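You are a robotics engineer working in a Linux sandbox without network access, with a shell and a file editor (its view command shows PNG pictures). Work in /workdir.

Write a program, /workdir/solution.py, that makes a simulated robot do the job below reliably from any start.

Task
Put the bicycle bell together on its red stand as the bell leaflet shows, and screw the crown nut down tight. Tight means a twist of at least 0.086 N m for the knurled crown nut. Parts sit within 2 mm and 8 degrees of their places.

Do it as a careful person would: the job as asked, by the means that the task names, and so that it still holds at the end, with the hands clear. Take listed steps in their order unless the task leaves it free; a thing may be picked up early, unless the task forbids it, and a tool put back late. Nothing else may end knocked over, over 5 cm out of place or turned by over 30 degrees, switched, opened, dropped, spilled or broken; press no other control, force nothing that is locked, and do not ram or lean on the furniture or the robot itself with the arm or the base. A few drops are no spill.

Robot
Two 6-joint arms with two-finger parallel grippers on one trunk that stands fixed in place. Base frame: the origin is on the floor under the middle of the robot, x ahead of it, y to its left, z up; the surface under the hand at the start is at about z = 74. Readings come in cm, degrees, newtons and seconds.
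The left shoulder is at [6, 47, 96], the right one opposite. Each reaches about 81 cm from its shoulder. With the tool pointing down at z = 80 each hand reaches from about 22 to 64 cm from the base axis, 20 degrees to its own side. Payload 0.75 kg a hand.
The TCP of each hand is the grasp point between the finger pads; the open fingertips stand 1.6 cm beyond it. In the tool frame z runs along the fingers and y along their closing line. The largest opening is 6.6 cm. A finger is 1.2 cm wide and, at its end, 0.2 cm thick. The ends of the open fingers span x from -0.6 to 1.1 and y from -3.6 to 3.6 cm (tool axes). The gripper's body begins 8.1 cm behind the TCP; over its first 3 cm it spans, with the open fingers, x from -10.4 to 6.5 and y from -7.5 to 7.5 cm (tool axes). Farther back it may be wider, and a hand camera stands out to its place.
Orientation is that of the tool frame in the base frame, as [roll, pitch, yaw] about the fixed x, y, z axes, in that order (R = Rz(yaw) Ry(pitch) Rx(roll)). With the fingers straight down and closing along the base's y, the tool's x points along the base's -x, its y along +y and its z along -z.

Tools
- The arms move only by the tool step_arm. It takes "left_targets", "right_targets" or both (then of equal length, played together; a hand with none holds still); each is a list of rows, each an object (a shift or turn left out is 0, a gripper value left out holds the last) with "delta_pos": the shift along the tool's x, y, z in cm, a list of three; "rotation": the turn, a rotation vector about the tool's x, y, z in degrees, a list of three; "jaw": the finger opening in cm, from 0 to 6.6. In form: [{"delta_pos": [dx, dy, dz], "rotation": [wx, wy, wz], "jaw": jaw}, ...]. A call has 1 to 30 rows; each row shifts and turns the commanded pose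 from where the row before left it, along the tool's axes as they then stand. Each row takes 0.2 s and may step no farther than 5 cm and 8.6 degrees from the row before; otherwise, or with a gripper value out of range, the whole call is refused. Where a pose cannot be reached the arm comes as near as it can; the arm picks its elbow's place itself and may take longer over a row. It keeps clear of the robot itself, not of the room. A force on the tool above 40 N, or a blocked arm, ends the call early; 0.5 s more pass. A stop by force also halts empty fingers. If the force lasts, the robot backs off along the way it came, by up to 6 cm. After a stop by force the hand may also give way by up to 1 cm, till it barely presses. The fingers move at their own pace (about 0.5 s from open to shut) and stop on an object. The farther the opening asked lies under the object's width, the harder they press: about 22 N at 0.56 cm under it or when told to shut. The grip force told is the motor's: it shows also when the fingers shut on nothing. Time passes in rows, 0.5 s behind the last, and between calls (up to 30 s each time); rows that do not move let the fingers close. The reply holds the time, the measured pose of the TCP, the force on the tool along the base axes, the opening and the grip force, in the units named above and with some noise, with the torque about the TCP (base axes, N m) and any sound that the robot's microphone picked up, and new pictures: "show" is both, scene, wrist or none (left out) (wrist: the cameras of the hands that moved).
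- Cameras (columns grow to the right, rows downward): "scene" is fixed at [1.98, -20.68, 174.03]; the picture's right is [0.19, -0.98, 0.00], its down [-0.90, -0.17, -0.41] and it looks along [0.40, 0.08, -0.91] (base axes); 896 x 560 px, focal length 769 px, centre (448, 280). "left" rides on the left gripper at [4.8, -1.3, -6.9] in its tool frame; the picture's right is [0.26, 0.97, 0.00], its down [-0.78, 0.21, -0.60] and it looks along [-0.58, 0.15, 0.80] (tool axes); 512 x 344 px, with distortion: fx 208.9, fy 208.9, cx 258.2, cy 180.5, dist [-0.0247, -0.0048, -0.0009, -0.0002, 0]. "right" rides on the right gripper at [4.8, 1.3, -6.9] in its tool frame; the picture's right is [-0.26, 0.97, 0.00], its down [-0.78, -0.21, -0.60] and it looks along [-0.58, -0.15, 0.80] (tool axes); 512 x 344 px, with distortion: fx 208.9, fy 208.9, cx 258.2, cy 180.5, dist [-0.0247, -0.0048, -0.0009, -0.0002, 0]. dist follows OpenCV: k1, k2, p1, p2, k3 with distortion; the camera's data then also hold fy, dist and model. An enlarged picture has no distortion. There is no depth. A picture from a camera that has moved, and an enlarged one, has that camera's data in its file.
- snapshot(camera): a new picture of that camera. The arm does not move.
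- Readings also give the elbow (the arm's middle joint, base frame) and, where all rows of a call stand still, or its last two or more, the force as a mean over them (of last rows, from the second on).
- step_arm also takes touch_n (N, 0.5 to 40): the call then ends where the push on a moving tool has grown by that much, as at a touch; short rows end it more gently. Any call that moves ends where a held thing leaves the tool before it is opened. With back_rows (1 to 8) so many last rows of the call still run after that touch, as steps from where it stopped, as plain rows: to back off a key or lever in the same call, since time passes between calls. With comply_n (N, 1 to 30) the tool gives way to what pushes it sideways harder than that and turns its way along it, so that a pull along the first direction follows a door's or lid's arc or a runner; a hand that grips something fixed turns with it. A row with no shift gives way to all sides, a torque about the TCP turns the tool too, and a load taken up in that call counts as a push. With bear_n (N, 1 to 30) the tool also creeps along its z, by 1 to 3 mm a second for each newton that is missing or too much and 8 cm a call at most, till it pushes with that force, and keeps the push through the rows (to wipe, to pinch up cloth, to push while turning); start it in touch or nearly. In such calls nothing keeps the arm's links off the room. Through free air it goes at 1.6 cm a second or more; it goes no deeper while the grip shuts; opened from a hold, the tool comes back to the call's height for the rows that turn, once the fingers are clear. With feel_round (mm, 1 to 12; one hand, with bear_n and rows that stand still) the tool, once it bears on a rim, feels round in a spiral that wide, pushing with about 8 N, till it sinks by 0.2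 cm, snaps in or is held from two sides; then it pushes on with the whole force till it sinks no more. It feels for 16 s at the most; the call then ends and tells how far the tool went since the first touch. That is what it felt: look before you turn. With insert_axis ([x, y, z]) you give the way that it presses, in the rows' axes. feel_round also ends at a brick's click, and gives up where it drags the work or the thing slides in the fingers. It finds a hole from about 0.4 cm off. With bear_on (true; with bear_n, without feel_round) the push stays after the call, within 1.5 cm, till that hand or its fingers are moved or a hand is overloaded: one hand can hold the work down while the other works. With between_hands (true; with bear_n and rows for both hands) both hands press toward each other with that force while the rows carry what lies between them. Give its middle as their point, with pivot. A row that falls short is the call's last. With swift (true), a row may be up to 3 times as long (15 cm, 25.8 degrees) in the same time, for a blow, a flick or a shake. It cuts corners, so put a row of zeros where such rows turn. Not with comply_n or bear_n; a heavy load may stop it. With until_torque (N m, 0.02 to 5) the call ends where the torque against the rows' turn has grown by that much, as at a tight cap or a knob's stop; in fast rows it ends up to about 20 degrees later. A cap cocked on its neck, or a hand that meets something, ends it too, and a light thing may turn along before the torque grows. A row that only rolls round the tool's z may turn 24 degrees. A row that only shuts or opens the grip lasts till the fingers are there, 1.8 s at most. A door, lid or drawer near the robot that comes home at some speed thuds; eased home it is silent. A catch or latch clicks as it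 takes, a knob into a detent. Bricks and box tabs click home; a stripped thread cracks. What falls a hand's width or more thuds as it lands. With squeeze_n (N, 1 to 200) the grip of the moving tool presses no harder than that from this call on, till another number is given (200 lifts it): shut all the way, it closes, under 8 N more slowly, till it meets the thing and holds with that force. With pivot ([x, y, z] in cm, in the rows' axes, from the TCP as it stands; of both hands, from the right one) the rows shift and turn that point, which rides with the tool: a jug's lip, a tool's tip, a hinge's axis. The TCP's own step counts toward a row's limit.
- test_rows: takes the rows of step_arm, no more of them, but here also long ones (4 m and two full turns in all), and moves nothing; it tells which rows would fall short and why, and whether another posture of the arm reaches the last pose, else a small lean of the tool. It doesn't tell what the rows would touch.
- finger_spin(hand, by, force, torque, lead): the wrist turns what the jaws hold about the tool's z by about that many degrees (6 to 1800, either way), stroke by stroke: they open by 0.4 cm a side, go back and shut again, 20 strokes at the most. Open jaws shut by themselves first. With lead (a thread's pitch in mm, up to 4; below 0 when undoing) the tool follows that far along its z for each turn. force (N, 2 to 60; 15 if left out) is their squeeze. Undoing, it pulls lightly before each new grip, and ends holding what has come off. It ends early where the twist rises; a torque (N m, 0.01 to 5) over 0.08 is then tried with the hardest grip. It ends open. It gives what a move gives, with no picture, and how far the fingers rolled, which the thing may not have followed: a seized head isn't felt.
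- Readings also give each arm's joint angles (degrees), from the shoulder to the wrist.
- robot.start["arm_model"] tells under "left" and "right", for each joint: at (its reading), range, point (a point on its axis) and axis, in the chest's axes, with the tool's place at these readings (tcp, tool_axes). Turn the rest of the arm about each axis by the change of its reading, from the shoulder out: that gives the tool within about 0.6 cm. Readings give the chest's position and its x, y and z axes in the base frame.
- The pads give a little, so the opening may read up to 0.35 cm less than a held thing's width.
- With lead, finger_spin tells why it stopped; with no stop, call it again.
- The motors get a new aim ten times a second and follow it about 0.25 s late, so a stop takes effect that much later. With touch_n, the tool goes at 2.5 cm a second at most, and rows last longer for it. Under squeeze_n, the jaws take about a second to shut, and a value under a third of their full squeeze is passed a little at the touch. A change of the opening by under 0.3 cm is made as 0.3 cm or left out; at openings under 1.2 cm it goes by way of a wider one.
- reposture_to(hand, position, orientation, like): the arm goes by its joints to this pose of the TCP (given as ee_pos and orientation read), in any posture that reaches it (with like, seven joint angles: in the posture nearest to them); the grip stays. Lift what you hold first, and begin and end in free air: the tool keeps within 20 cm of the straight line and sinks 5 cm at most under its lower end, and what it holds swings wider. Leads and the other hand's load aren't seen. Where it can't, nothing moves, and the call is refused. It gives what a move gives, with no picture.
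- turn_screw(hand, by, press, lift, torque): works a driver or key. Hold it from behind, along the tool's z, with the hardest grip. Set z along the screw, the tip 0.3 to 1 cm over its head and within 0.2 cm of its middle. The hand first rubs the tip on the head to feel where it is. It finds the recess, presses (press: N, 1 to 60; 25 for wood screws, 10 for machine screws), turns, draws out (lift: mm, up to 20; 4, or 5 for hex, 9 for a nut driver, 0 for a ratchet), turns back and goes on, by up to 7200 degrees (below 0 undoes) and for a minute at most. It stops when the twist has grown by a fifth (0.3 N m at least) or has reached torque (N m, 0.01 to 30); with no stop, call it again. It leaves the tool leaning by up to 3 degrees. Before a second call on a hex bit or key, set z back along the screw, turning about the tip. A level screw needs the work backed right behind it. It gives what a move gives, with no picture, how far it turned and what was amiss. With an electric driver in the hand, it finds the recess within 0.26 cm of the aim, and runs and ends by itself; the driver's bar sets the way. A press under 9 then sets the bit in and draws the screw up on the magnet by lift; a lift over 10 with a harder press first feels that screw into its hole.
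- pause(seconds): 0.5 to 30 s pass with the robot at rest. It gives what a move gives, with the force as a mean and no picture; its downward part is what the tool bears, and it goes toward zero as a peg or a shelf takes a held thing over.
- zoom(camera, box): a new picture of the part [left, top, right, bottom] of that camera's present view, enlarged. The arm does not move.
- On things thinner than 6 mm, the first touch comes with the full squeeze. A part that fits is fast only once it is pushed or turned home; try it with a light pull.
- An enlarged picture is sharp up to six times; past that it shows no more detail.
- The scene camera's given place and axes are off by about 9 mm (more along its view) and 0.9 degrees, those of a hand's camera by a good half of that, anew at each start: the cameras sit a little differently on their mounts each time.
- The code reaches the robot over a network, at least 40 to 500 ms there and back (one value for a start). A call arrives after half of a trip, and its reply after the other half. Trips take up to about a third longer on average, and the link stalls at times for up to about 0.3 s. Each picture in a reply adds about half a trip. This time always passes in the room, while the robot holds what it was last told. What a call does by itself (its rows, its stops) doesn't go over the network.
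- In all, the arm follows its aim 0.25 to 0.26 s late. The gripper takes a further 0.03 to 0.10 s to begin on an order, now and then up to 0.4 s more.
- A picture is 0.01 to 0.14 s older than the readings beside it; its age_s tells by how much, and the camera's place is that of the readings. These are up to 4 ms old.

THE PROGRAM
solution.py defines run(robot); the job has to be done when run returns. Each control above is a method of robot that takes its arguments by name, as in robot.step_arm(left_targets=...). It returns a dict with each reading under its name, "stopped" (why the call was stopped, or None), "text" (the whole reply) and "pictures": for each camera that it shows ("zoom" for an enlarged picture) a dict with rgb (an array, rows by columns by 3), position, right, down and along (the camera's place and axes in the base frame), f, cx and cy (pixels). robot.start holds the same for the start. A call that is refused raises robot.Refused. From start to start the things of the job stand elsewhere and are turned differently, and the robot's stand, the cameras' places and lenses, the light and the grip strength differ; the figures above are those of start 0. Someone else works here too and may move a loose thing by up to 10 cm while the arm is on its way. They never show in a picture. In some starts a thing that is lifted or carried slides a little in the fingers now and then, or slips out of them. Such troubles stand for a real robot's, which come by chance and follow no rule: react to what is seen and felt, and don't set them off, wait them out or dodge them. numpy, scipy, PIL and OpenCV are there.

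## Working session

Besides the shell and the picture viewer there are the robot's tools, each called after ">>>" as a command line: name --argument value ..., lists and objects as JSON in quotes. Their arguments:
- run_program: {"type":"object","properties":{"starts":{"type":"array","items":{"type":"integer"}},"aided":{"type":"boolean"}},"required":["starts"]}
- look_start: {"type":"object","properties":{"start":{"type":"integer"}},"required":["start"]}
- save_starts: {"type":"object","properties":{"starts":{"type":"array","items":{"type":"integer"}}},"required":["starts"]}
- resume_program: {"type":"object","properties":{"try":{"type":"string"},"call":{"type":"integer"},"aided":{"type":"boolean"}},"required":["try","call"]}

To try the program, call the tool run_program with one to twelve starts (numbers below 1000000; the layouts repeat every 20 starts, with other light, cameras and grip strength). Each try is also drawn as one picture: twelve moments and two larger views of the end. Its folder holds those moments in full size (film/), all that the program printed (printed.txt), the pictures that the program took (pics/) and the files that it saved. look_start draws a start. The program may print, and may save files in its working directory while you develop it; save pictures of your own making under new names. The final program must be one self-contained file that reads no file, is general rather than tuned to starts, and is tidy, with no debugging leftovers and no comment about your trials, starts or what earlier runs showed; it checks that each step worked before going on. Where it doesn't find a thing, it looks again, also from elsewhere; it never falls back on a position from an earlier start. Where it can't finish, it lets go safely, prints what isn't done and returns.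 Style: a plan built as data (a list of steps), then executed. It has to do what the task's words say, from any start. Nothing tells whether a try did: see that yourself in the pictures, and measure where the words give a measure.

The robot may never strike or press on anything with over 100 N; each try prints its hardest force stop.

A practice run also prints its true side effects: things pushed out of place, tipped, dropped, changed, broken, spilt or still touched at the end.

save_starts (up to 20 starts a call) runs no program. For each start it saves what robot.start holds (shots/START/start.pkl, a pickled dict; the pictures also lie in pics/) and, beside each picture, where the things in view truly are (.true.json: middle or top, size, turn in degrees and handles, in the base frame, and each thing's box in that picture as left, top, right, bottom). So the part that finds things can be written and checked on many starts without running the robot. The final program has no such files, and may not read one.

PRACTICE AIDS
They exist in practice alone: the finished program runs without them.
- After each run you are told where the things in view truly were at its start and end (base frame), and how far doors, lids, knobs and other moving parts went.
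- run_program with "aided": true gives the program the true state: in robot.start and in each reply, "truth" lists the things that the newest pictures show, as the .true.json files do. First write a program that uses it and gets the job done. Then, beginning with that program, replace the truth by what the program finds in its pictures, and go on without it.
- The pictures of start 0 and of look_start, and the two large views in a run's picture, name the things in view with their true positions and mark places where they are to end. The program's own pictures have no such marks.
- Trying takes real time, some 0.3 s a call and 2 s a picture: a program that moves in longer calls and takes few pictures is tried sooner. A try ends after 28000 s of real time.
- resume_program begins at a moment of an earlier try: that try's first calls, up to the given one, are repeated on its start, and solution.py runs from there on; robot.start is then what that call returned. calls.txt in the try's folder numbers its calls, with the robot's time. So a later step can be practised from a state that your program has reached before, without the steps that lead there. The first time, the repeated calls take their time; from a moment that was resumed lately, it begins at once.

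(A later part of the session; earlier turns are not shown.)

```bash
cd /workdir && cat dev/arm.py dev/kit.py
```

```text
# ---------------------------------------------------------------- the gripper

# The hand's frame has the tool's axes and lies midway between the fingertips.
TIPS = pose((0.36, 0, 1.6))
WIDEST = 6.6
# A finger's sections: distance behind the tip, then its back, front, inner and outer face.
FINGER = np.array([(0.0, -0.5, 0.5, -0.01, 0.16), (3.0, -1.63, 1.05, 0.31, 1.55), (4.5, -2.2, 1.33, 0.47, 2.24),
                   (5.6, -2.6, 2.45, 0.4, 2.5), (7.0, -3.0, 2.7, 0.2, 2.6), (9.7, -3.0, 2.7, 0.2, 2.6)])
# The body and the camera: back, front, half width, and distance behind the tips.
BODY = ((-10.8, 6.2, 7.5, 9.7), (3.0, 6.4, 2.8, 7.6))


def finger_sections(jaw, side):
    return np.array([[(x, side * (jaw / 2 + y), -behind) for x, y in
                      ((back, inner), (front, inner), (front, outer), (back, outer))[::side]]
                     for behind, back, front, inner, outer in FINGER[::-1]])


def fingers(jaw, sections=len(FINGER)):
    stacks = [finger_sections(jaw, side)[-sections:] for side in (1, -1)]
    return join([loft([*stack, np.tile(stack[-1].mean(0), (4, 1))], 0) for stack in stacks])


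def gripper_corners(jaw):
    body = [(x, y, -behind) for back, front, half, behind in BODY for x in (back, front) for y in (-half, half)]
    return np.r_[finger_sections(jaw, 1)[-2:].reshape(-1, 3), finger_sections(jaw, -1)[-2:].reshape(-1, 3), body]


def gripper_distance(points, narrow, wide):
    """How far points of the hand's frame lie from the gripper while its jaws move between two openings."""
    x, y, z = points[..., 0], np.abs(points[..., 1]), points[..., 2]
    back, front, inner, outer = (np.interp(-z, FINGER[:, 0], column) for column in FINGER.T[1:])
    distance = np.maximum.reduce([z, 0.93 * (back - x), x - front, narrow / 2 + inner - y, 0.9 * (y - wide / 2 - outer)])
    for back, front, half, behind in BODY:
        distance = np.minimum(distance, np.maximum.reduce([z + behind, back - x, x - front, y - half]) - 0.3)
    return distance


# ---------------------------------------------------------------- the arms

# The middle of the area that both hands reach, at the height of a board on the table, in the base frame.
WORKPLACE = np.array([44.0, 0.0, 74.9])


class Setback(Exception):
    """A step did not go as planned."""


def joint_rates(forward, q, pivot):
    """The step about the pivot that one degree of each joint makes."""
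    here = forward(q)
    return np.transpose([gap(moved, here, pivot) / 0.01 for moved in forward(q + 0.01 * np.eye(6))])


class Chain:
    """An arm as its motors read it. Tool poses are given from the shoulder, along the chest's axes."""

    LOW, HIGH = np.array([-150, -60, 27, -100, 14, -165]), np.array([150, 66, 160, 100, 120, 165])
    SOFTNESS, FRICTION = np.array([0, 1.4, 0.7, 4.0, 2.1, 10]), np.array([0.18, 0.28, 0.28, 0.11, 0.3, 0.15])
    # A joint that doesn't slide still creeps towards its aim, with these time constants in seconds.
    CREEP = np.array([18, 46, 14, 40, 45, 100])

    def __init__(self, start, hand):
        model = start['arm_model'][hand]
        shoulder, elbow, wrist = np.array(model['point'])[[1, 3, 5]]
        self.upper, self.fore, self.last = np.linalg.norm([elbow - shoulder, wrist - elbow, model['tcp'] - wrist], axis=1)
        self.bend = np.degrees(np.arccos(unit(elbow - shoulder)[2])) - model['at'][1]
        self.root = pose(np.round(start['chest position'], 1) + shoulder)

    def forward(self, q):
        waist, shoulder, elbow, roll, pitch, spin = np.moveaxis(q, -1, 0)
        return (about(2, waist) @ about(1, shoulder + self.bend) @ pose(UP * self.upper) @ about(1, elbow - self.bend)
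                @ pose(UP * self.fore) @ about(2, roll) @ about(1, pitch) @ about(2, spin) @ pose(UP * self.last))

    def backward(self, tool):
        x, y, z = np.moveaxis(tool[..., :3, 3] - self.last * tool[..., :3, 2], -1, 0)
        span, waist, lean = np.sqrt(x * x + y * y + z * z), np.arctan2(y, x), np.arctan2(np.hypot(x, y), z)
        rise, fall = (np.arccos(np.clip((a * a + span * span - b * b) / (2 * a * span), -1, 1))
                      for a, b in ((self.upper, self.fore), (self.fore, self.upper)))
        w = np.swapaxes(about(2, np.degrees(waist)) @ about(1, np.degrees(lean + fall)), -1, -2) @ tool
        angles = [waist, lean - rise, rise + fall, np.arctan2(w[..., 1, 2], w[..., 0, 2]),
                  np.arccos(np.clip(w[..., 2, 2], -1, 1)), np.arctan2(w[..., 2, 1], -w[..., 2, 0])]
        return np.degrees(np.stack(angles, axis=-1)) + [0, -self.bend, self.bend, 0, 0, 0]

    def allows(self, q):
        return np.all((q > self.LOW) & (q < self.HIGH), axis=-1)

    def holding(self, q):
        """The aim that just bears the arm's weight, and how far it may stray before friction lets a joint slide."""
        def height(q):
            return 0.384 * self.upper * np.cos(np.radians(q[..., 1] + self.bend)) + apply(self.forward(q), (-0.5, 0, -13.5))[..., 2]

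        lift = (height(q[..., None, :] + 0.01 * np.eye(6)) - height(q)[..., None]) / 0.01 * self.SOFTNESS
        return q + lift, self.FRICTION + 0.7 * np.abs(lift)


class Arm:
    """One arm, seen in the world frame: the stand's, with its origin on the board under the bell.

    The joints' offsets and the places of shoulder and camera are learnt from pictures of the stand."""

    DOUBT = np.array([2, 0.5, 0.5, 4, 2.5, 2.5, 0.5, 0.5, 0.6, 0.7, 0.7, 0.7, 10, 10, 1, 0.3, 0.3, 1])

    def __init__(self, robot, hand):
        self.robot, self.hand, self.side = robot, hand, 1 if hand == 'left' else -1
        self.chain, self.signs = Chain(robot.start, hand), np.array([-self.side, 1, 1, -self.side, 1, -self.side])
        self.read(robot.start)
        self.aim = self.q.copy()
        self.lens = robot.start['pictures'][hand]
        self.given_mount = inverse(self.chain.root @ self.chain.forward(self.q)) @ camera_pose(self.lens)
        self.palm = inverse(self.given_mount) @ TIPS
        self.given_root, self.sightings = pose(-WORKPLACE) @ self.chain.root, []
        self.errors, self.covariance = np.zeros(18), np.diag(self.DOUBT ** 2)
        self.world, self.load, self.held, self.width = pose(), None, None, None

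    def read(self, reply):
        """Merges the readings of the joints and of the tool's pose, both of which are rounded."""
        axes = Rotation.from_euler('xyz', reply[f'{self.hand}_orientation'], degrees=True).as_matrix()
        tool = inverse(self.chain.root) @ pose(reply[f'{self.hand}_ee_pos'], axes)
        q = np.delete(reply[f'{self.hand}_joint angles'], 2) * self.signs
        weight = np.array([4, 4, 4, 0.8, 0.8, 0.8])
        rates = joint_rates(self.chain.forward, q, tool[:3, 3]) * weight[:, None]
        misfit = gap(tool, self.chain.forward(q), tool[:3, 3]) * weight
        self.q = q + np.linalg.solve(rates.T @ rates + np.eye(6), rates.T @ misfit)
        self.jaw, self.time, self.reply = reply[f'{self.hand}_width'], reply['t'], reply

    # Calibration

    def links(self, errors):
        """The shoulder in the world and the camera on the tool."""
        return (self.world @ nudge(errors[12:], self.given_root[:3, 3]) @ self.given_root,
                nudge(errors[6:12], self.given_mount[:3, 3]) @ self.given_mount)

    def camera_at(self, q, errors=None):
        errors = self.errors if errors is None else errors
        root, mount = self.links(errors)
        return root @ self.chain.forward(q + errors[:6]) @ mount

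    def hand_at(self, q):
        return self.camera_at(q) @ self.palm

    def joints_for(self, hand):
        root, mount = self.links(self.errors)
        return self.chain.backward(inverse(root) @ hand @ inverse(mount @ self.palm)) - self.errors[:6]

    def wrench(self, point, spin):
        """The hand with the last joint's axis through a point, leaning from the vertical no more than it must."""
        x, y, _ = point - self.shoulder
        hands = (spun(np.degrees(np.arctan2(y, x)), point) @ about(1, 180 - np.arange(25)) @ about(2, spin)
                 @ pose(-UP * TIPS[2, 3]) @ self.links(self.errors)[1] @ self.palm)
        return hands[np.argmax(self.joints_for(hands)[:, 2] > 40)]

    def strain(self, hands):
        """How ill the arm's posture suits fine work at these poses; infinite where it can't reach."""
        q = self.joints_for(hands)
        _, _, elbow, roll, pitch, spin = np.moveaxis(q, -1, 0)
        excess = np.maximum([(62 - elbow) / 14, np.abs(roll) / 60, (36 - pitch) / 14, (pitch - 105) / 10, (np.abs(spin) - 152) / 10], 0)
        return np.where(self.chain.allows(q), np.sum(excess ** 2, axis=0), np.inf)

    def obliquity(self, hands):
        """The angle from the vertical at which the camera sees the fingertips."""
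        return np.degrees(np.arccos(hands[..., 2, :3] @ unit(inverse(self.palm)[:3, 3])))

    @property
    def shoulder(self):
        return self.links(self.errors)[0][:3, 3]

    @property
    def pose(self):
        return self.hand_at(self.q)

    @property
    def twist(self):
        """The torque that works against a clockwise turn of the tool."""
        return -self.chain.forward(self.q)[:3, 2] @ self.reply[f'{self.hand}_moment']

    def doubt(self, q, pivot):
        """The covariance of a thing's pose, as this camera would see it."""
        here = self.camera_at(q)
        rates = np.transpose([gap(self.camera_at(q, self.errors + 0.01 * e), here, pivot) / 0.01 for e in np.eye(18)])
        return rates @ self.covariance @ rates.T + WOBBLE

    def learn(self, view, match, pivot):
        """Takes in where a picture shows the stand."""
        weight = np.linalg.cholesky(inverse(inverse(match.information + 1e-3 * np.eye(6)) + WOBBLE)).T
        self.sightings.append((view.q, inverse(match.pose) @ view.camera, weight))
        joints = np.array([q for q, _, _ in self.sightings])

        def misfit(errors):
            return np.concatenate([errors / self.DOUBT] + [weight @ gap(seen, camera, pivot) for (_, seen, weight), camera
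                                                           in zip(self.sightings, self.camera_at(joints, errors))])

        result = least_squares(misfit, self.errors, loss='soft_l1', f_scale=3, max_nfev=12)
        self.errors, self.covariance = result.x, inverse(result.jac.T @ result.jac + np.diag(0.01 / self.DOUBT ** 2))
        note('learn', self.hand, match.score, gap(self.sightings[-1][1], view.camera, pivot), gap(self.sightings[-1][1], self.camera_at(view.q), pivot))  #D

    # Pictures

    def picture(self, point, span):
        """An enlarged picture that shows about this many cm around the point, from top to bottom."""
        camera, lens = self.camera_at(self.q), self.lens
        local, size = apply(inverse(camera), point), np.array(lens['rgb'].shape[1::-1]) / 2
        half = size * np.clip(lens['f'] * span / local[2] / (2 * size[1]), 1 / 6, 1)
        middle = np.clip([lens['cx'], lens['cy']] + lens['f'] * local[:2] / local[2], half, 2 * size - half)
        reply = self.robot.zoom(camera=self.hand, box=np.r_[middle - half, middle + half].tolist())
        view = View(reply['pictures']['zoom'], camera)
        view.q, view.hand = self.q, self.pose
        view.fingers = fingers(self.jaw).at(view.hand)
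        record(self, view)  #D
        return view

    # Motion

    def rows(self, aims):
        poses = self.chain.forward(np.array([self.aim, *aims]))
        return [{'delta_pos': step[:3, 3].round(4).tolist(), 'rotation': turn_vector(step[:3, :3]).round(4).tolist()}
                for step in inverse(poses[:-1]) @ poses[1:]]

    def send(self, aims, jaw=None, **options):
        rows = self.rows(aims)
        if jaw is not None:
            rows[0]['jaw'] = float(np.clip(jaw, 0, WIDEST))
        for first in range(0, len(rows), 30):
            self.read(self.robot.step_arm(**{f'{self.hand}_targets': rows[first:first + 30]}, **options))
            self.aim = aims[:first + 30][-1]
            trace(self)  #D
            if self.reply['stopped']:
                reason = self.reply['stopped']
                self.halt()
                raise Setback(reason)

    def take_aim(self, aim):
        """Sets the commanded pose outright, whereas rows only move it on from wherever it is."""
        tool = self.chain.root @ self.chain.forward(aim)
        angles = Rotation.from_matrix(tool[:3, :3]).as_euler('xyz', degrees=True)
        try:
            self.read(self.robot.reposture_to(hand=self.hand, position=tool[:3, 3].tolist(), orientation=angles.tolist(),
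                                              like=np.insert(aim * self.signs, 2, 0).tolist()))
        except self.robot.Refused:
            note('   refused')  #D
            self.read(self.robot.step_arm(**{f'{self.hand}_targets': self.rows(np.linspace(self.aim, aim, 4)[1:])}))
        self.aim = aim
        trace(self)  #D

    def halt(self):
        """Aims so that the joints creep no further."""
        self.take_aim(self.chain.holding(self.q)[0])

    def follow(self, path, speed=1.0, **options):
        """Moves through the joint angles of a path, starting and ending gently and aiming ahead of the friction."""
        corners = np.array([self.q, *path])
        path = np.concatenate([np.linspace(a, b, int(np.abs(b - a).max() / 2) + 2) for a, b in zip(corners, corners[1:])])
        tools = self.chain.forward(path)
        steps = inverse(tools[:-1]) @ tools[1:]
        length = np.r_[0, np.cumsum(1e-9 + np.maximum.reduce([np.linalg.norm(steps[:, :3, 3], axis=1) / 3.0,
                                                              np.linalg.norm(turn_vector(steps[:, :3, :3]), axis=1) / 6.0,
                                                              np.abs(np.diff(path, axis=0)).max(1) / 7.5]))]
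        count = int(length[-1] / speed + 4.5)
        pace = np.minimum(np.minimum(np.arange(count) + 0.5, np.arange(count)[::-1] * 0.8 + 0.3), 3)
        marks = length[-1] * np.r_[0, 0, np.cumsum(pace)] / pace.sum()
        path = np.transpose([np.interp(marks, length, column) for column in path.T])
        aims, play = self.chain.holding(path)
        lead = self.aim - aims[0]
        for k, travel in enumerate(path[np.minimum(np.arange(len(path)) + 2, len(path) - 1)] - path):
            lead = np.clip(lead + np.clip(10 * travel, -0.7, 0.7), -0.88 * play[k], 0.88 * play[k])
            aims[k] += lead
        self.send(aims, **options)

    def shift(self, goal, speed=0.2, **options):
        """A short straight move."""
        self.follow(self.joints_for(between(self.pose, goal, 4)), speed, **options)

    def grip(self, jaw, **options):
        self.send([self.aim] * 3, jaw, **options)

    def spin(self, angle, pace, **options):
        """Turns the last joint alone, by so many degrees a row, and tells whether nothing stopped it."""
        try:
            self.send(np.linspace(self.aim, self.aim + angle * np.eye(6)[5], int(abs(angle) / pace) + 2)[1:], **options)
        except Setback:
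            return False
        return True

    def error(self, target, point):
        return gap(target, self.pose, apply(self.pose, point))

    def slide(self, target):
        """A short quick move, good to about a millimetre."""
        goal = self.joints_for(target)
        aim, play = self.chain.holding(goal)
        self.take_aim(aim + np.clip(8 * (goal - self.q), -0.92 * play, 0.92 * play))

    def creep(self, error, point):
        """Aims within the friction of the big joints, so that a point of the hand slowly makes up an error."""
        rates = joint_rates(self.hand_at, self.q, apply(self.pose, point))
        aim, play = self.chain.holding(self.q)
        scatter = np.linalg.norm(inverse(rates) * np.repeat([0.02, 0.11], 3), axis=1)
        push = np.maximum(0.9 * play - 1.1 * scatter, 0.02)[:3]
        weight = np.array([100, 100, 35])
        system = np.r_[weight[:, None] * rates[:3, :3] * push * 4 / self.chain.CREEP[:3], 0.25 * np.eye(3)]
        aim[:3] += push * lsq_linear(system, np.r_[weight * np.clip(error[:3], -0.12, 0.12), 0, 0, 0], (-1, 1)).x
        self.take_aim(aim)

    def wait(self, seconds):
        self.read(self.robot.pause(seconds=seconds))
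        trace(self)  #D

    def settle(self, target, across, along, point=(0, 0, 0), slides=4, rounds=50):
        """Brings a point of the hand to within these distances of its target, sideways and in height.

        Each new aim jolts the wrist a little, so an aim is kept for as long as it helps."""
        self.wait(0.5)
        last = -np.inf
        t0, aims = self.time, 0  #D
        for _ in range(rounds):
            error = self.error(target, point)
            side, height, angle = np.linalg.norm(error[:2]), abs(error[2]), np.linalg.norm(error[3:])
            miss = (side / 0.03) ** 2 + height / 0.05
            if slides and (side > max(across, 0.16) or height > max(along, 0.25) or angle > 1.0):
                self.slide(target)
                slides, last = slides - 1, -np.inf
            elif side < across and height < along:
                break
            elif miss < last - 0.15:
                self.wait(1.5)
                last = miss
            else:
                self.creep(error, point)
                last = np.inf
                aims += 1  #D
        note('   settled', _, 'slides left', slides, 'aims', aims, 's', int(self.time - t0), error)  #D
        return side < across and height < along


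# ---------------------------------------------------------------- the kit

BOARD, TABLE = (-14.0, 12.0, -26.0, 26.0), -0.9
BELL = np.array([0.0, 0.0, 7.0])
PLATE = 6.21
LEVER_PIN, GEAR_PIN, SPRING_PIN, EAR_PIN = (-1.7, -0.8), (-0.1, 1.5), (0.9, -1.6), (0.12, 1.02)

FOOT = soft_box(-4.5, 4.5, -6.5, 6.5, 0.0, 1.98, 0.27)
CRADLE = join([soft_box(x, x + 0.79, y, y + 1.58, 1.7, 5.19, 0.25) for x in (-1.49, 0.7) for y in (-5.79, 4.21)])
HANDLEBAR = lathe([(0, -6.39), (1.06, -6.39), (1.06, 6.39), (0, 6.39)], count=32).at(pose((0, 0, 4.33)) @ about(0, 90))
BASE = join([lathe([(0, 5.92), (2.7, 5.92), (2.7, PLATE), (0, PLATE)], count=48),
             loft([[(*(2.55 * a), PLATE), (*(2.55 * a), 6.51), (*(2.7 * a), 6.51), (*(2.7 * a), PLATE)]
                   for a in circle(40, -94, 176)]),
             pin(0.53, PLATE, 6.49, 0), pin(0.38, 6.49, 8.75, 0.05), pin(0.245, 8.75, 9.7, 0.105),
             pin(0.2, PLATE, 7.08, 0.08, LEVER_PIN), pin(0.2, PLATE, 7.08, 0.08, GEAR_PIN),
             pin(0.35, PLATE, 6.45, 0, SPRING_PIN), pin(0.15, 6.45, 7.07, 0.07, SPRING_PIN)])
STAND = FOOT + CRADLE + HANDLEBAR + BASE
SURROUNDINGS = join([box(0, 0.5, -50, -5, 0, 33).at(pose((16.2, 0, TABLE)) @ about(1, 36)), box(16, 30, -5, 45, 4.5, 5)])
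HOMES = {'gear': spun(8.2, (-8.55, 11.5, 0.6)), 'pinion': spun(12.9, (-8.55, 19, 0.8)), 'rotor': spun(90, (-0.53, 12.5, 0.8)),
         'first ring': pose((-0.25, 20, 0.8)), 'second ring': pose((6.6, 20, 0.8))}
BLOCKS = box(-10.5, -6.05, -15.34, -10.8, 0, 0.9) + box(-8.8, -6.23, -20.26, -19.68, 0, 0.9)
PEGS = join([pin(0.6, 0, 0.8, 0, (3.0, -20.55)), pin(0.21, 0.8, 1.14, 0, (3.0, -20.55)),
             *(pin(0.55, 0, home[2, 3], 0, home[:2, 3]) for home in HOMES.values())])
# The heights of the table, the board, the blocks and the stand's foot.
LEVELS = np.array([TABLE, 0, 0.9, 1.98])

# Each part has its origin where its bore meets its underside.
LEVER = join([prism([(2.5, -0.43), (2.5, 0.43), (0.56, 0.43), (0.47, 1.05), (0.14, 1.35), (-0.2, 1.09), (-0.28, 0.46), (-0.49, 0.15),
                     *teeth(191.9 + 4.83 * np.arange(-2, 3), 4.83, 2.24, 2.37, 0.8, 0.25), (-0.27, -0.43)], 0, 0.24, (0, 0)),
              tube(0.26, 0.435, 0.24, 0.67), pin(0.15, 0.24, 0.85, 0.07, EAR_PIN), soft_box(2.3, 3.79, -0.47, 0.51, 0, 1.5, 0.23)])
SPRING = join([tube(0.245, 0.35, 0, 0.29, (-1, 0)), tube(0.245, 0.35, 0, 0.29, (1, 0)),
               pin(0.26, -0.57, 0.57, 0).at(pose((0, 0, 0.3)) @ about(1, 90)).weighted(np.array([0.3, 0]))])
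GEAR = cog(22, 0.226, 0.838, 0.935, 0.76, 0.3, 0.5).at(pose((0, 0, 0.3))) + tube(0.226, 0.45, 0, 0.3).weighted(0.2)
PINION = cog(14, 0.407, 0.565, 0.662, 0.74, 0.29, 0.62)
WING = soft_box(0.59, 2.04, -0.48, 0.48, 0, 0.25, 0.06) + pin(0.18, 0.25, 0.85, 0.07, (1.5, 0))
ROTOR = bush(0.41, 0.675, 0.99) + WING + WING.at(spun(180))
RING = bush(0.268, 0.644, 0.395)
NUT = cog(20, 0.25, 0.739, 0.803, 0.73, 0.42, 0.905) + lathe(circle(6, 0, 90) * (0.725, 0.33) + (0, 0.905), count=20, crease=0)
DOME = lathe([(0.27, 2.1), (2.0, 1.5), (2.77, 0.5), (2.77, 0), (2.89, 0), *(circle(12, 0, 88.1) ** (0.7, 1) * (2.89, 1.75) + (0, 0.45)),
              (0.27, 2.1), (2.0, 1.5)], count=64)
DOME.weights[(DOME.edges[:, :2, 2].max(1) > 0.5) & (DOME.edges[:, :2, 2].max(1) < 2.09)] *= 0.3
DOME.weights[np.linalg.norm(DOME.edges[:, :2, :2], axis=2).max(1) < 0.3] *= 5


def all_round(count):
    return np.arange(count) * 360 / count


def pinches(centre, width, yaws, rolls=(0,), cost=0.0):
    """Poses of the hand that pinch a part at a point, as (pose, width, cost). With no yaw it closes along the part's y."""
    hands = (spun(np.array(yaws), centre)[:, None, None, None] @ about(0, np.array(rolls))[:, None, None]
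             @ about(1, all_round(60))[:, None] @ pose(np.outer((-0.25, 0, 0.25), (1, 0, 0))))
    costs = cost + (wrap(np.array(rolls), 90)[:, None, None] / 8) ** 2 + np.array([0.25, 0, 0.25]) + np.zeros(hands.shape[:4])
    return [(hand, width, each) for hand, each in zip(hands.reshape(-1, 4, 4), costs.ravel())]


class Part:
    """A part of the bell: its shape, how it can be held and where it is thought to be.

    It looks the same in so many turns about its z, its bore opens at its mouth, and the jaws open by the slack to
    let it go. Its spot is the point under it where it was last known to be."""

    def __init__(self, name, mesh, turns, grips, mouth=(0, 0, 0), slack=0.6):
        self.name, self.mesh, self.turns, self.mouth, self.slack = name, mesh, turns, np.array(mouth, float), slack
        self.grips, self.widths, self.costs = (np.array(column) for column in zip(*grips))
        self.cloud = mesh.cloud(0.14)
        self.middle = (self.cloud.min(0) + self.cloud.max(0)) / 2
        self.radius = np.linalg.norm(self.cloud - self.middle, axis=1).max()
        self.twins = about(2, all_round(turns))
        self.pose, self.spot, self.sketchbook = HOMES.get(name), np.zeros(3), None

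    def under(self, where):
        return np.r_[apply(where, self.middle)[:2], apply(where, self.cloud)[:, 2].min()]

    def nearest_twin(self, where, other):
        twins = where @ self.twins
        return twins[np.argmax(np.sum(twins[:, :3, :3] * other[:3, :3], axis=(1, 2)))]

    def apart(self, a, b):
        """How unlike two poses of the part look, in degrees, with a millimetre counting as two."""
        step = gap(self.nearest_twin(a, b), b, apply(b, self.middle))
        return np.linalg.norm(step[3:]) + 20 * np.linalg.norm(apply(a, self.middle) - apply(b, self.middle))


def make_parts():
    ring = pinches((0, 0, 0.15), 1.29, all_round(24))
    return {part.name: part for part in (
        Part('lever', LEVER, 1, pinches((3.05, 0.02, 0.6), 0.98, (0, 180))
             + pinches((3.05, 0.02, 0.75), 1.49, (90, 270), cost=0.5)),
        Part('spring', SPRING, 2, pinches((0, 0, 0.28), 0.52, (0, 180), (-18, -6, 0, 6, 18, 60, 72, 84, 90, 96, 108, 120)), slack=0.4),
        Part('gear', GEAR, 22, pinches((0, 0, 0.48), 1.87, all_round(22))),
        Part('pinion', PINION, 14, pinches((0, 0, 0.26), 1.32, all_round(28))),
        Part('rotor', ROTOR, 2, pinches((0, 0, 0.5), 1.35, np.add.outer((0, 180), range(-45, 46, 9)).ravel())),
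        Part('first ring', RING, 24, ring), Part('second ring', RING, 24, ring),
        Part('dome', DOME, 24, pinches((0, 0, 0.27), 5.78, all_round(24)), mouth=(0, 0, 2.1)),
        Part('nut', NUT, 20, pinches((0, 0, 0.42), 1.6, all_round(20))))}
```

```bash
cd /workdir && cat dev/find.py dev/room.py dev/cal.py
```

```text
# ---------------------------------------------------------------- finding parts

def sphere(count):
    z, angle = 1 - (2 * np.arange(count) + 1) / count, np.arange(count) * np.pi * (3 - 5 ** 0.5)
    return np.c_[np.sqrt(1 - z * z)[:, None] * np.c_[np.cos(angle), np.sin(angle)], z]


def righting(ups):
    """The turns that bring these directions to the vertical."""
    axes = unit(np.cross(ups, UP) + (1e-9, 0, 0))
    return pose(np.zeros_like(ups), turn(axes * np.degrees(np.arccos(np.clip(ups[..., 2:], -1, 1)))))


class Sketchbook:
    """The ways in which a part may lie, and short strokes along its edges as they show from all sides."""

    SIDES, STROKES = sphere(160), 56

    def __init__(self, part):
        ups = np.r_[[UP], sphere(90)] if part.turns < 3 else np.insert(circle(13, 0, 180)[:, ::-1], 1, 0, axis=1)
        lying = righting(ups) @ pose(-part.middle)
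        heights = apply(lying, part.cloud)[..., 2]
        lying = (pose(np.outer(-heights.min(1), UP)) @ lying)[np.ptp(heights, axis=1) < min(3.6, 1.5 * part.radius + 0.8)]
        yaws = all_round(int(np.clip(16 * part.radius, 24, 48)))
        self.poses = (about(2, yaws[yaws < 360 / (2 if part.turns == 2 else 1)])[:, None] @ lying).reshape(-1, 4, 4)
        self.middle, self.strokes = part.middle, []
        blank = {'rgb': np.zeros((300, 300, 3), np.uint8), 'f': 3000 / part.radius, 'cx': 150, 'cy': 150}
        view = View(blank, pose())
        for turned in inverse(righting(-self.SIDES)):
            view.camera = pose(part.middle) @ turned @ pose(-25 * UP)
            points, normals, weight, edge, _ = view.outline(part.mesh, spacing=5)
            outward = (normals * np.sign(np.sum(normals * (view.project(points)[0] - 150), 1))[:, None]) @ (1, 1j)
            weight = weight / np.sqrt(np.exp(-np.abs(outward[:, None] - outward) ** 2 / 0.2) @ weight)
            order = np.argsort(np.round(np.angle(outward / np.sqrt(weight @ outward ** 2 + 1e-9) * (1 - 1j)) * 4), kind='stable')
            marks = (np.arange(self.STROKES) + 0.5) / self.STROKES * weight.sum()
            chosen = order[np.searchsorted(np.cumsum(weight[order]), marks)]
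            along = unit(np.diff(part.mesh.edges[edge[chosen], :2], axis=1)[:, 0])
            self.strokes.append(np.r_[points[chosen], points[chosen] + 0.05 * along])
        self.strokes = np.array(self.strokes)

    def shadows(self, eye):
        """For each pose, where the strokes show on the level it lies on, and in which of eight directions they run."""
        sides = np.argmax((apply(inverse(self.poses), eye) - self.middle) @ self.SIDES.T, axis=1)
        points = apply(self.poses, self.strokes[sides])
        start, end = np.split((eye + (points - eye) * eye[2] / (eye[2] - points[..., 2:]))[..., :2], 2, axis=1)
        x, y = np.moveaxis(end - start, -1, 0)
        return start, np.round(np.arctan2(y, x) * 8 / np.pi).astype(int) % 8


def edge_maps(view, spot, count, pixel, cover):
    """How clearly edges of eight directions show on the level around a spot, in cells of two pixels."""
    ticks = pixel * np.arange(-2 * count, 2 * count + 1)
    pixels, depth = view.project(spot + np.stack(np.meshgrid(ticks, ticks, 0, indexing='ij'), -1)[:, :, 0])
    pixels, shrink = pixels.astype(np.float32), pixel * view.f / np.median(depth)
    flat = cv2.remap(cv2.GaussianBlur(np.sqrt(view.rgb.astype(np.float32) + 8), (0, 0), 0.7 * max(shrink, 1)), pixels, None,
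                     cv2.INTER_LINEAR, borderMode=cv2.BORDER_REPLICATE)
    bare = cv2.erode(cv2.remap(np.uint8(~view.mask(cover.over(spot[2] + 0.25))), pixels, None, cv2.INTER_NEAREST), np.ones((7, 7), np.uint8))
    gx, gy = np.gradient(flat, axis=(0, 1))
    maps = []
    for c, s in circle(16)[:8]:
        clear = np.maximum(np.linalg.norm(gy * c - gx * s, axis=2) - 1.1 * np.linalg.norm(gx * c + gy * s, axis=2), 0) ** 2
        clear = cv2.dilate(bare * clear / (clear + 0.04), np.ones((3, 3), np.uint8))
        maps.append((cv2.GaussianBlur(clear, (0, 0), 0.6) - 0.8 * cv2.GaussianBlur(clear, (0, 0), 12))[::2, ::2])
    return np.array(maps, np.float32)


def scan(view, part, spot, reach, pixel, cover):
    """The poses in which a part may lie on the level around a spot, with their merits, the best first."""
    if part.sketchbook is None:
        part.sketchbook = Sketchbook(part)
    points, directions = part.sketchbook.shadows(view.eye - spot)
    cells, steps = np.round(points / pixel / 2).astype(int), int(reach / pixel / 2)
    margin = np.abs(cells).max()
    windows = sliding_window_view(edge_maps(view, spot, margin + steps, pixel, cover), (2 * steps + 1,) * 2, axis=(1, 2))
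    merits, places = [], []
    for direction, cell in zip(directions, cells + margin):
        quarters = windows[direction.reshape(4, -1), *cell.T.reshape(2, 4, -1)].mean(1)
        total = np.prod(np.maximum(quarters, 0) + 0.02, axis=0)
        merits.append(total.max() ** 0.25)
        places.append((*np.divmod(total.argmax(), len(total)), steps))
    poses = pose(spot + (np.array(places) - steps) * 2 * pixel) @ part.sketchbook.poses
    merits = np.array(merits) + 0.015 * poses[:, 2, 2]
    order = np.argsort(-merits)
    return merits[order], poses[order]


def rating(match):
    return (match.score - 0.1) * match.count ** 0.5


def recognise(view, part, spot, cover):
    """The best merit of a part near a spot in a close picture, and its likeliest poses."""
    merits, poses = scan(view, part, spot, 1.0, 0.025, cover)
    guesses, matches = [], []
    for guess in poses[:300]:
        if len(guesses) < 8 and all(part.apart(guess, other) > 25 for other in guesses):
            guesses.append(guess)
            match = Match(guess)
            for spread in ((0.06, 0.06, 0.3, 7, 7, 5), (0.03, 0.03, 0.3, 4, 4, 3)):
                match = fit([view], part.mesh, match.pose, np.array(spread), cover, apply(match.pose, part.middle))
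            matches.append(match)
    return merits[0], [match.pose for match in sorted(matches, key=rating, reverse=True)[:4]]


def reconcile(views, covers, part, guess, tilt):
    """The pose near a guess that suits pictures from several sides, each a little off, and its match in each."""
    stray, matches = sigmas(0.08, 0.08, 0.08, tilt / 4, tilt / 4, 1), []
    for doubt in (sigmas(0.2, 0.2, 0.4, tilt, tilt, 4), sigmas(0.2, 0.2, 0.2, tilt / 2, tilt / 2, 2)):
        belief, matches = Belief(guess, doubt), []
        for view, cover in zip(views, covers):
            matches.append(best_fit(view, part.mesh, belief.pose, belief.covariance + stray, 1, 2, cover=cover))
            if matches[-1].score > 0.15:
                belief.take(matches[-1], stray)
        guess = belief.pose
    return guess, matches


# ---------------------------------------------------------------- keeping clear

DOWN = about(1, 180)
ATTITUDES = np.array([about(2, yaw) @ about(1, pitch) @ about(0, roll) @ DOWN for yaw in range(0, 360, 15)
                      for pitch in range(-45, 46, 9) for roll in range(-30, 31, 10)])


def floor(points, margin=0.1):
    x, y = points[..., 0], points[..., 1]
    on_board = (x > BOARD[0] - margin) & (x < BOARD[1] + margin) & (y > BOARD[2] - margin) & (y < BOARD[3] + margin)
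    return np.where(on_board, 0.0, TABLE)


def headroom(hands, jaw):
    """For each pose of the hand, how far the gripper stays over board and table."""
    corners = apply(hands, gripper_corners(jaw))
    return np.min(corners[..., 2] - floor(corners) - np.repeat([0, 0.3], [16, 8]), axis=-1)


class Room:
    """What the hands have to keep clear of, as named clouds of points."""

    def __init__(self):
        rim = np.array([(BOARD[i], BOARD[j], 0) for i, j in ((0, 2), (1, 2), (1, 3), (0, 3))])
        self.clouds = {'base': BASE.cloud(0.14), 'stand': (FOOT + CRADLE + HANDLEBAR).cloud(0.5),
                       'supports': (BLOCKS + PEGS).cloud(0.3), 'surroundings': SURROUNDINGS.cloud(2.0),
                       'rim': np.linspace(rim, np.roll(rim, 1, axis=0), 150).reshape(-1, 3)}

    def put(self, part, where):
        part.pose = where
        if where is None:
            self.clouds.pop(part.name, None)
        else:
            self.clouds[part.name], part.spot = apply(where, part.cloud), part.under(where)

    def points(self, skip=()):
        return np.concatenate([cloud for name, cloud in self.clouds.items() if name not in skip])

    def clearance(self, hands, narrow, wide, skip=()):
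        """For each pose of the hand, how near the gripper comes to anything."""
        points = self.points(skip)
        points = points[np.linalg.norm(points - hands[:, :3, 3].mean(0), axis=1) < 22 + np.ptp(hands[:, :3, 3], axis=0).max()]
        return np.minimum(headroom(hands, wide), gripper_distance(apply(inverse(hands), points), narrow, wide).min(1, initial=9))

    def load_clearance(self, hands, load, skip=()):
        """For each pose of the hand, how near the points that it carries come to anything."""
        points = apply(hands, load)
        distance = cKDTree(self.points(skip)).query(points, distance_upper_bound=3)[0]
        return np.minimum(distance, points[..., 2] - floor(points)).min(1)

    def route(self, arm, goal, jaw):
        """Joint angles that lead to the goal, rising as little as keeps the hand and its load clear."""
        start, best = arm.pose, (-np.inf, None)
        for rise in (0, 2, 4, 7, 11, 16):
            ends = []
            for end in (start, goal):
                height = min(rise, max(20 - end[2, 3], 0))
                inward = unit((arm.shoulder - end[:3, 3]) * (1, 1, 0)) * max(height - 4, 0) * 0.4
                ends.append(arm.joints_for(between(end, pose(UP * height + inward) @ end, 4)))
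            count = int(np.abs(ends[1][-1] - ends[0][-1]).max() / 4) + 6
            path = np.r_[ends[0], np.linspace(ends[0][-1], ends[1][-1], count), ends[1][::-1], arm.joints_for(goal)[None]]
            hands = arm.hand_at(path)
            room = self.clearance(hands, min(jaw, arm.jaw), max(jaw, arm.jaw))
            if arm.load:
                room = np.minimum(room, self.load_clearance(hands, apply(arm.held, arm.load.cloud[::6])))
            away = np.minimum(*(np.linalg.norm(hands[:, :3, 3] - end[:3, 3], axis=1) + least
                                for end, least in ((start, min(room[0], 0.4) - 0.2), (goal, min(room[-1], 0.4) - 0.2))))
            spare = np.min(room - np.minimum(away * np.where(away > 0, 0.4, 1), 2.0)) - 3 * np.any(path[:, 2] < 16)
            if spare > best[0]:
                best = spare, path
            if spare >= 0:
                break
        if best[0] < 0: note('   tight route', best[0])  #D
        return best[1]

    def go(self, arm, goal, jaw=None):
        if goal is None:
            raise Setback('there is no room for the hand')
        arm.follow(self.route(arm, goal, arm.jaw if jaw is None else jaw), 0.7 if arm.load else 1.0, jaw=jaw)
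        arm.halt()

    def vantage(self, arm, point, distance, cost, margin=1.5):
        """The cheapest free pose from which the camera sees the point between the open fingers."""
        eye = inverse(arm.palm)[:3, 3]
        hands = pose(point) @ ATTITUDES @ pose(-eye - distance * unit((0.6, 0, 0.9) - eye))
        joints = arm.joints_for(hands)
        allowed = arm.chain.allows(joints)
        hands, joints = hands[allowed], joints[allowed]
        order = np.argsort(cost(unit(apply(hands, eye) - point), joints))
        for first in range(0, len(order), 20):
            batch = hands[order[first:first + 20]]
            free = batch[self.clearance(batch, WIDEST, WIDEST) > margin]
            if len(free):
                return free[0]
        return None

    def park(self, arm):
        self.go(arm, arm.hand_at(np.array([3.0 * arm.side, -20, 112, 0, 88, 0])), WIDEST)


# ---------------------------------------------------------------- calibration

# Views of the stand: its distance from the camera, and the wrist's three angles.
STAND_VIEWS = ((25, 0, 70, 0), (22, 0, 50, -50), (21, 25, 75, -110), (20, 0, 75, -160), (20, -25, 60, -60), (19, 0, 35, 20),
               (19, 25, 65, 70), (18, -15, 70, 150), (30, 0, 100, 90))


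def red_patches(view):
    """The places where the stand may be, by the red patches of a picture, the likeliest first."""
    red, green, blue = cv2.GaussianBlur(view.rgb, (0, 0), 1.5).astype(float).transpose(2, 0, 1)
    redness = np.minimum(red - 3 * green + 2 * blue, red - green) / (red + green + blue + 30)
    found = []
    for level in (0.02, 0.04, 0.07, 0.11, 0.16):
        mask = cv2.morphologyEx((redness > level).astype(np.uint8), cv2.MORPH_CLOSE, np.ones((11, 11), np.uint8))
        for contour in cv2.findContours(mask, cv2.RETR_EXTERNAL, cv2.CHAIN_APPROX_SIMPLE)[0]:
            middle, size, _ = cv2.minAreaRect(view.on_level(contour[:, 0], 1.7)[:, :2].astype(np.float32))
            found.append((np.linalg.norm(np.sort(size) - (9.5, 13.5)), np.array([*middle, 0])))
    places = []
    for misfit, place in sorted(found, key=lambda item: item[0]):
        if misfit < 7 and np.linalg.norm(place) < 25 and all(np.linalg.norm(place - other) > 1.5 for other in places):
            places.append(place)
    return places[:3]


def find_stand(arm, room):
    """Looks down at the table till the stand is recognised, and ties the arm to it."""
    for waist, shoulder, elbow, pitch in ((-57, 25, 55, 108), (-45, 20, 62, 115), (-35, 15, 70, 105), (-45, 5, 80, 85)):
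        arm.follow([np.array([waist * arm.side, shoulder, elbow, 0, pitch, 0])], jaw=WIDEST)
        arm.halt()
        wide = arm.picture(apply(arm.camera_at(arm.q), (0, 0, 30)), 60)
        for place in red_patches(wide):
            view = arm.picture(place + 4 * UP, 24)
            match = best_fit(view, STAND, pose(place), np.diag([0.6, 0.6, 1, 3, 3, 3]) ** 2, 0.5, 8, cover=view.fingers,
                             pivot=place + 4 * UP)
            note('stand?', place, match.score)  #D
            if match.score > 0.38:
                arm.learn(view, match, BELL)
                return
    raise Setback('the red stand was not found')


def see_stand(arm, cover=None, span=13, tries=6):
    view = arm.picture(BELL - 2.5 * UP, span)
    cover = view.fingers if cover is None else view.fingers + cover
    return view, best_fit(view, STAND, pose(), arm.doubt(arm.q, BELL), 0.45, tries, cover=cover, pivot=BELL)


def calibrate(arm, room):
    find_stand(arm, room)
    for distance, roll, pitch, spin in STAND_VIEWS:
        wish = np.array([roll * arm.side, pitch, spin * arm.side])
        goal = room.vantage(arm, BELL - 2 * UP, distance, lambda _, q: np.linalg.norm((q[:, 3:] - wish) * (1, 1, 0.5), axis=1), 3)
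        if goal is not None:
            room.go(arm, goal)
            view, match = see_stand(arm)
            show(view, STAND.at(match.pose), 'stand %.2f' % match.score)  #D
            if match.score > 0.38:
                arm.learn(view, match, BELL)
    if len(arm.sightings) < 6:
        raise Setback('the stand was not seen well enough')


def find_fingertips(arm, room):
    """Measures where the fingers are from the camera, with the bare board behind them."""
    for y in (17, 10, 22):
        room.go(arm, room.vantage(arm, np.array([-3.0, y * arm.side, 0]), 17, lambda sight, q: np.abs(q[:, 5]) / 200 - sight[:, 2]))
        seen = []
        for jaw in (2.0, WIDEST):
            arm.grip(jaw)
            view = arm.picture(apply(arm.pose, (-0.6, 0, -0.8)), 6.5 if jaw > 3 else 4)
            seen.append((view, arm.jaw))
        step, covariance = np.zeros(6), np.diag([0.4, 0.4, 0.5, 0.6, 0.6, 0.6]) ** 2
        scores = []
        for view, jaw in seen[::-1] + seen:
            view.camera = inverse(arm.palm)
            belief = Belief(nudge(step, np.zeros(3)), covariance)
            match = best_fit(view, fingers(jaw, 2), belief.pose, covariance + 1e-5 * np.eye(6), 0.8, 6)
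            scores.append(match.score)
            belief.take(match, 1e-5 * np.eye(6))
            step, covariance = gap(belief.pose, pose(), np.zeros(3)), belief.covariance
            show(view, fingers(jaw, 2).at(belief.pose), 'fingers %.2f' % match.score)  #D
        note('fingers', step, scores)  #D
        if min(scores[2:]) > 0.65:
            arm.palm = arm.palm @ belief.pose
            return
    raise Setback('the fingertips were not seen well enough')
```

```bash
cd /workdir && cat dev/bench.py
```

```text
# ---------------------------------------------------------------- looking

# The share of a thing's edges that a picture has to show for it to count as seen.
SEEN = 0.25
# Where a part may come to rest on the stand.
ON_STAND = np.array([(0, 0, PLATE), (0, 0, 7.0), *((x, y, 1.98) for x in (-3, 3) for y in (-3, 3))])


def cells(xs, ys):
    spots = np.array([(x, y, 0.0) for y in ys for x in xs if -20 < x < 14 and abs(y) < 45]).reshape(-1, 3)
    return spots + np.outer(floor(spots), UP)


class Bench:
    """The arms, the parts, and what the hands' cameras tell about them."""

    def __init__(self, robot):
        self.room, self.parts, self.fitted = Room(), make_parts(), []
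        self.arms = {hand: Arm(robot, hand) for hand in ('left', 'right')}
        self.arm = self.arms['left']
        for part in self.parts.values():
            self.room.put(part, part.pose)

    def use(self, arm):
        """Only one arm is over the table at a time."""
        if arm is not self.arm:
            self.room.park(self.arm)
            self.arm = arm

    def cover(self, view, but=None, drift=pose()):
        """All that may hide a thing in a picture."""
        placed = [part.mesh.at(part.pose) for part in self.parts.values() if part is not but and part.pose is not None]
        meshes = [view.fingers, join([STAND, PEGS, *placed]).at(drift)]
        if self.arm.load:
            meshes.append(self.arm.load.mesh.at(view.hand @ self.arm.held))
        return join(meshes)

    def overlook(self, point, distance, angle=0, unlike=np.zeros(3)):
        """Brings a camera to look at a point, at about this angle from the vertical and unlike another line of sight."""
        offsets = self.room.points()[::8] - point
        offsets = offsets[(offsets[:, 2] > 1.2) & (np.linalg.norm(offsets, axis=1) < 14)]
        outward = unit(point * (1, 1, 0)) * np.exp(-np.linalg.norm(point[:2]) / 10)
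        ways = []
        for arm in self.arms.values():
            def cost(sight, q):
                blocked = np.any(np.sum(offsets ** 2, 1) - (sight @ offsets.T) ** 2 < 1.2, axis=-1)
                return (((np.degrees(np.arccos(sight[..., 2])) - angle) / (12 if angle else 32)) ** 2 + 2 * blocked
                        + sight @ (5 * unlike - 3 * outward) + np.maximum(50 - q[..., 2], 0) / 40
                        + np.abs(q[..., 3:] - arm.q[3:]).max(-1) / 300 + 0.8 * (arm is not self.arm))

            hand = self.room.vantage(arm, point, distance, cost)
            if hand is not None:
                ways.append((cost(unit((hand @ inverse(arm.palm))[:3, 3] - point), arm.joints_for(hand)), arm, hand))
        if ways:
            _, arm, hand = min(ways, key=lambda way: way[0])
            self.use(arm)
            self.room.go(arm, hand, WIDEST)
        return bool(ways)

    # Finding parts

    def sees(self, spot):
        """Whether the camera has the ground around a spot in plain view."""
        view = View(self.arm.lens, self.arm.camera_at(self.arm.q))
        points = spot + 6 * np.c_[circle(8), np.zeros(8)]
        points = points[(np.abs(points[:, :2]) > (4.6, 6.6)).any(1) | (spot[2] > 1)]
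        sight = view.eye - spot
        return (unit(sight)[2] > 0.8 and 20 < np.linalg.norm(sight) < 36 and view.inside(view.project(points)[0], 25).all()
                and not view.hidden(points, fingers(self.arm.jaw).at(self.arm.pose) + STAND).any())

    def survey(self, spots):
        """A picture of the ground around each spot that a camera can get to."""
        _LOG['tag'] = 'survey'  #D
        spots, pictures = list(spots), []
        while spots:
            in_view = [self.sees(spot) for spot in spots]
            spot = spots.pop(np.argmax(in_view))
            if any(in_view) or self.overlook(spot, 27):
                pictures.append((self.arm.picture(spot, 17.5), spot))
        return pictures

    def follow_leads(self, part, pictures):
        """Examines the places that look most like the part, till it is found."""
        leads, tried = [], []
        for view, spot in pictures:
            merits, poses = scan(view, part, spot, 4.2, 0.06, self.cover(view))
            middle = apply(poses[0], part.middle)
            sink = 0 if spot[2] > 1 else floor(middle) - spot[2]
            middle = view.on_level(view.project(middle)[0], middle[2] + sink)
            leads.append((merits[0], np.r_[middle[:2], spot[2] + sink]))
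        leads.sort(key=lambda lead: -lead[0])
        note('leads', part.name, *['%.2f %s' % (m, p.round(1)) for m, p in leads[:5]])  #D
        for merit, spot in leads:
            if merit > 0.3 and len(tried) < 4 and all(np.linalg.norm(spot - other) > 1 for other in tried):
                tried.append(spot)
                if self.examine(part, spot):
                    for merit, other in leads if _LOG.get('false') else []:  #D
                        if np.linalg.norm(other - spot) > 6: where = part.pose; note('FALSE?'); self.examine(part, other); self.room.put(part, where); break  #D
                    return True
        return False

    def examine(self, part, spot):
        """Looks closely at a spot from two sides, and notes the part's pose if it lies there."""
        _LOG['tag'] = 'examine %s %.2f %.2f %.2f' % (part.name, *spot)  #D
        views, sight = [], np.zeros(3)
        point = spot + UP * part.middle[2]
        for _ in range(2):
            if not self.overlook(point, 16, 27, sight):
                return False
            views.append(self.arm.picture(point, 2.1 * part.radius + 2.2))
            sight = unit(views[-1].eye - point)
        covers = [self.cover(view, part) for view in views]
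        merits, options = [], []
        for order in (slice(None), slice(None, None, -1)):
            merit, guesses = recognise(views[order][0], part, spot, covers[order][0])
            merits.append(merit)
            upright = [spun(heading(guess), apply(guess, part.middle)) @ pose(-part.middle) for guess in guesses if slant(guess) < 25]
            for guess, tilt in [(guess, 6) for guess in guesses] + [(guess, 0.05) for guess in upright[:1]]:
                where, matches = reconcile(views[order], covers[order], part, guess, tilt)
                level = LEVELS[np.argmin(np.abs(LEVELS - where[2, 3]))]
                flat = tilt < 1 and abs(level - where[2, 3]) < 0.3
                sunk = max(spot[2] - 0.3 - (spot[2] < 1) * (spot[2] - TABLE) - part.under(where)[2], 0)
                options.append((sum(map(rating, matches)) * (1 + 0.15 * flat + 0.05 * where[2, 2] - sunk), min(m.score for m in matches),
                                spun(heading(where), (*where[:2, 3], level)) if flat else where))
        _, score, where = max(options, key=lambda option: option[0])
        for v, c in zip(views, covers): show(v, part.mesh.at(where), '%s %.2f' % (part.name, score), c)  #D
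        note('EXAMINE', part.name, 'merits', merits, 'score', score, apply(where, part.middle), 'tilt %d yaw %d' % (slant(where), heading(where)), 'low %.2f' % part.under(where)[2], 'sights %.2f' % (sight @ unit(views[0].eye - point)), '|', *['%.1f t%d z%.2f,' % (o[0], slant(o[2]), part.under(o[2])[2]) for o in sorted(options, key=lambda o: -o[0])[:5]]); spy(self.arm, part.name)  #D
        found = score > SEEN and np.mean(merits) > 0.3
        if found:
            self.room.put(part, where)
        return found

    def search(self, part):
        """Looks for a part where it last was, then around there, then all over the table."""
        if self.examine(part, part.spot):
            return
        near = cells(*(part.spot[:2, None] + (-8, 0, 8)))
        everywhere = cells((-16, -8, 0, 8, 13), range(-44, 37, 8))
        for spots in (np.r_[near, ON_STAND] if np.linalg.norm(part.spot[:2]) < 10 else near, np.r_[everywhere, ON_STAND]):
            if self.follow_leads(part, self.survey(spots)):
                return
        raise Setback(f'the {part.name} was not found')

    # Measuring

    def look_at(self, part, guess, usual, unusual, drift=pose()):
        """Where the camera sees a part that lies about at the guess. If it doesn't, the part counts as lost."""
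        middle = apply(guess, part.middle)
        view = self.arm.picture(middle, 2.1 * part.radius + 0.3 + 4 * unusual[0, 0] ** 0.5)
        match = refit(view, part.mesh, guess, usual + WOBBLE, unusual, cover=self.cover(view, part, drift), pivot=middle)
        show(view, part.mesh.at(match.pose), '%s %.2f' % (part.name, match.score), view.fingers)  #D
        note('look', part.name, _LOG['refit'], gap(match.pose, guess, middle))  #D
        if match.score < SEEN:
            self.room.put(part, None)
            raise Setback(f'the {part.name} is not where it was expected')
        return match.pose

    def check_load(self):
        """Measures how the part lies in the fingers, and tells how far its farthest point has moved."""
        arm, part = self.arm, self.arm.load
        view = arm.picture(apply(arm.pose @ arm.held, part.middle), 2.1 * part.radius + 1.0)
        view.camera = inverse(arm.palm)
        match = refit(view, part.mesh, arm.held, sigmas(0.06, 0.03, 0.06, 2, 3, 2), sigmas(0.2, 0.05, 0.25, 6, 10, 4),
                      cover=fingers(arm.jaw), pivot=np.zeros(3))
        show(view, part.mesh.at(match.pose), 'held %.2f' % match.score, fingers(arm.jaw))  #D
        note('held', part.name, _LOG['refit'], gap(match.pose, arm.held, np.zeros(3)), 'jaw', arm.jaw)  #D
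        if match.score < SEEN:
            raise Setback(f'the {part.name} has shifted in the fingers')
        moved = np.linalg.norm(apply(match.pose, part.cloud) - apply(arm.held, part.cloud), axis=1).max()
        arm.held = match.pose
        return moved

    def drift(self):
        """How far the arm's idea of the stand is off in its present posture. A stand that has slid takes the world along."""
        arm = self.arm
        hidden = self.parts['dome'] in (arm.load, *self.fitted)
        for span in (12, 20) if hidden else (7.5, 16):
            view = arm.picture(BELL - 0.8 * UP, span)
            cover = self.cover(view)
            match = refit(view, STAND, pose(), arm.doubt(arm.q, BELL) + 2 * WOBBLE, sigmas(0.4, 0.4, 0, 0, 0, 2), cover=cover, pivot=BELL)
            show(view, STAND.at(match.pose), 'stand %.2f' % match.score, cover)  #D
            note('drift', _LOG['refit'], gap(match.pose, pose(), BELL))  #D
            if match.score > 0.3:
                break
        else:
            raise Setback('the stand is not where it was')
        slide = spun(heading(match.pose), apply(match.pose, BELL) * (1, 1, 0))
        if np.linalg.norm(slide[:2, 3]) < 0.25 and abs(heading(slide)) < 1.5:
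            return match.pose
        note('STAND SLID')  #D
        for each in self.arms.values():
            each.world = inverse(slide) @ each.world
        for part in self.parts.values():
            if part.pose is not None and part not in self.fitted:
                self.room.put(part, inverse(slide) @ part.pose)
        return inverse(slide) @ match.pose
```

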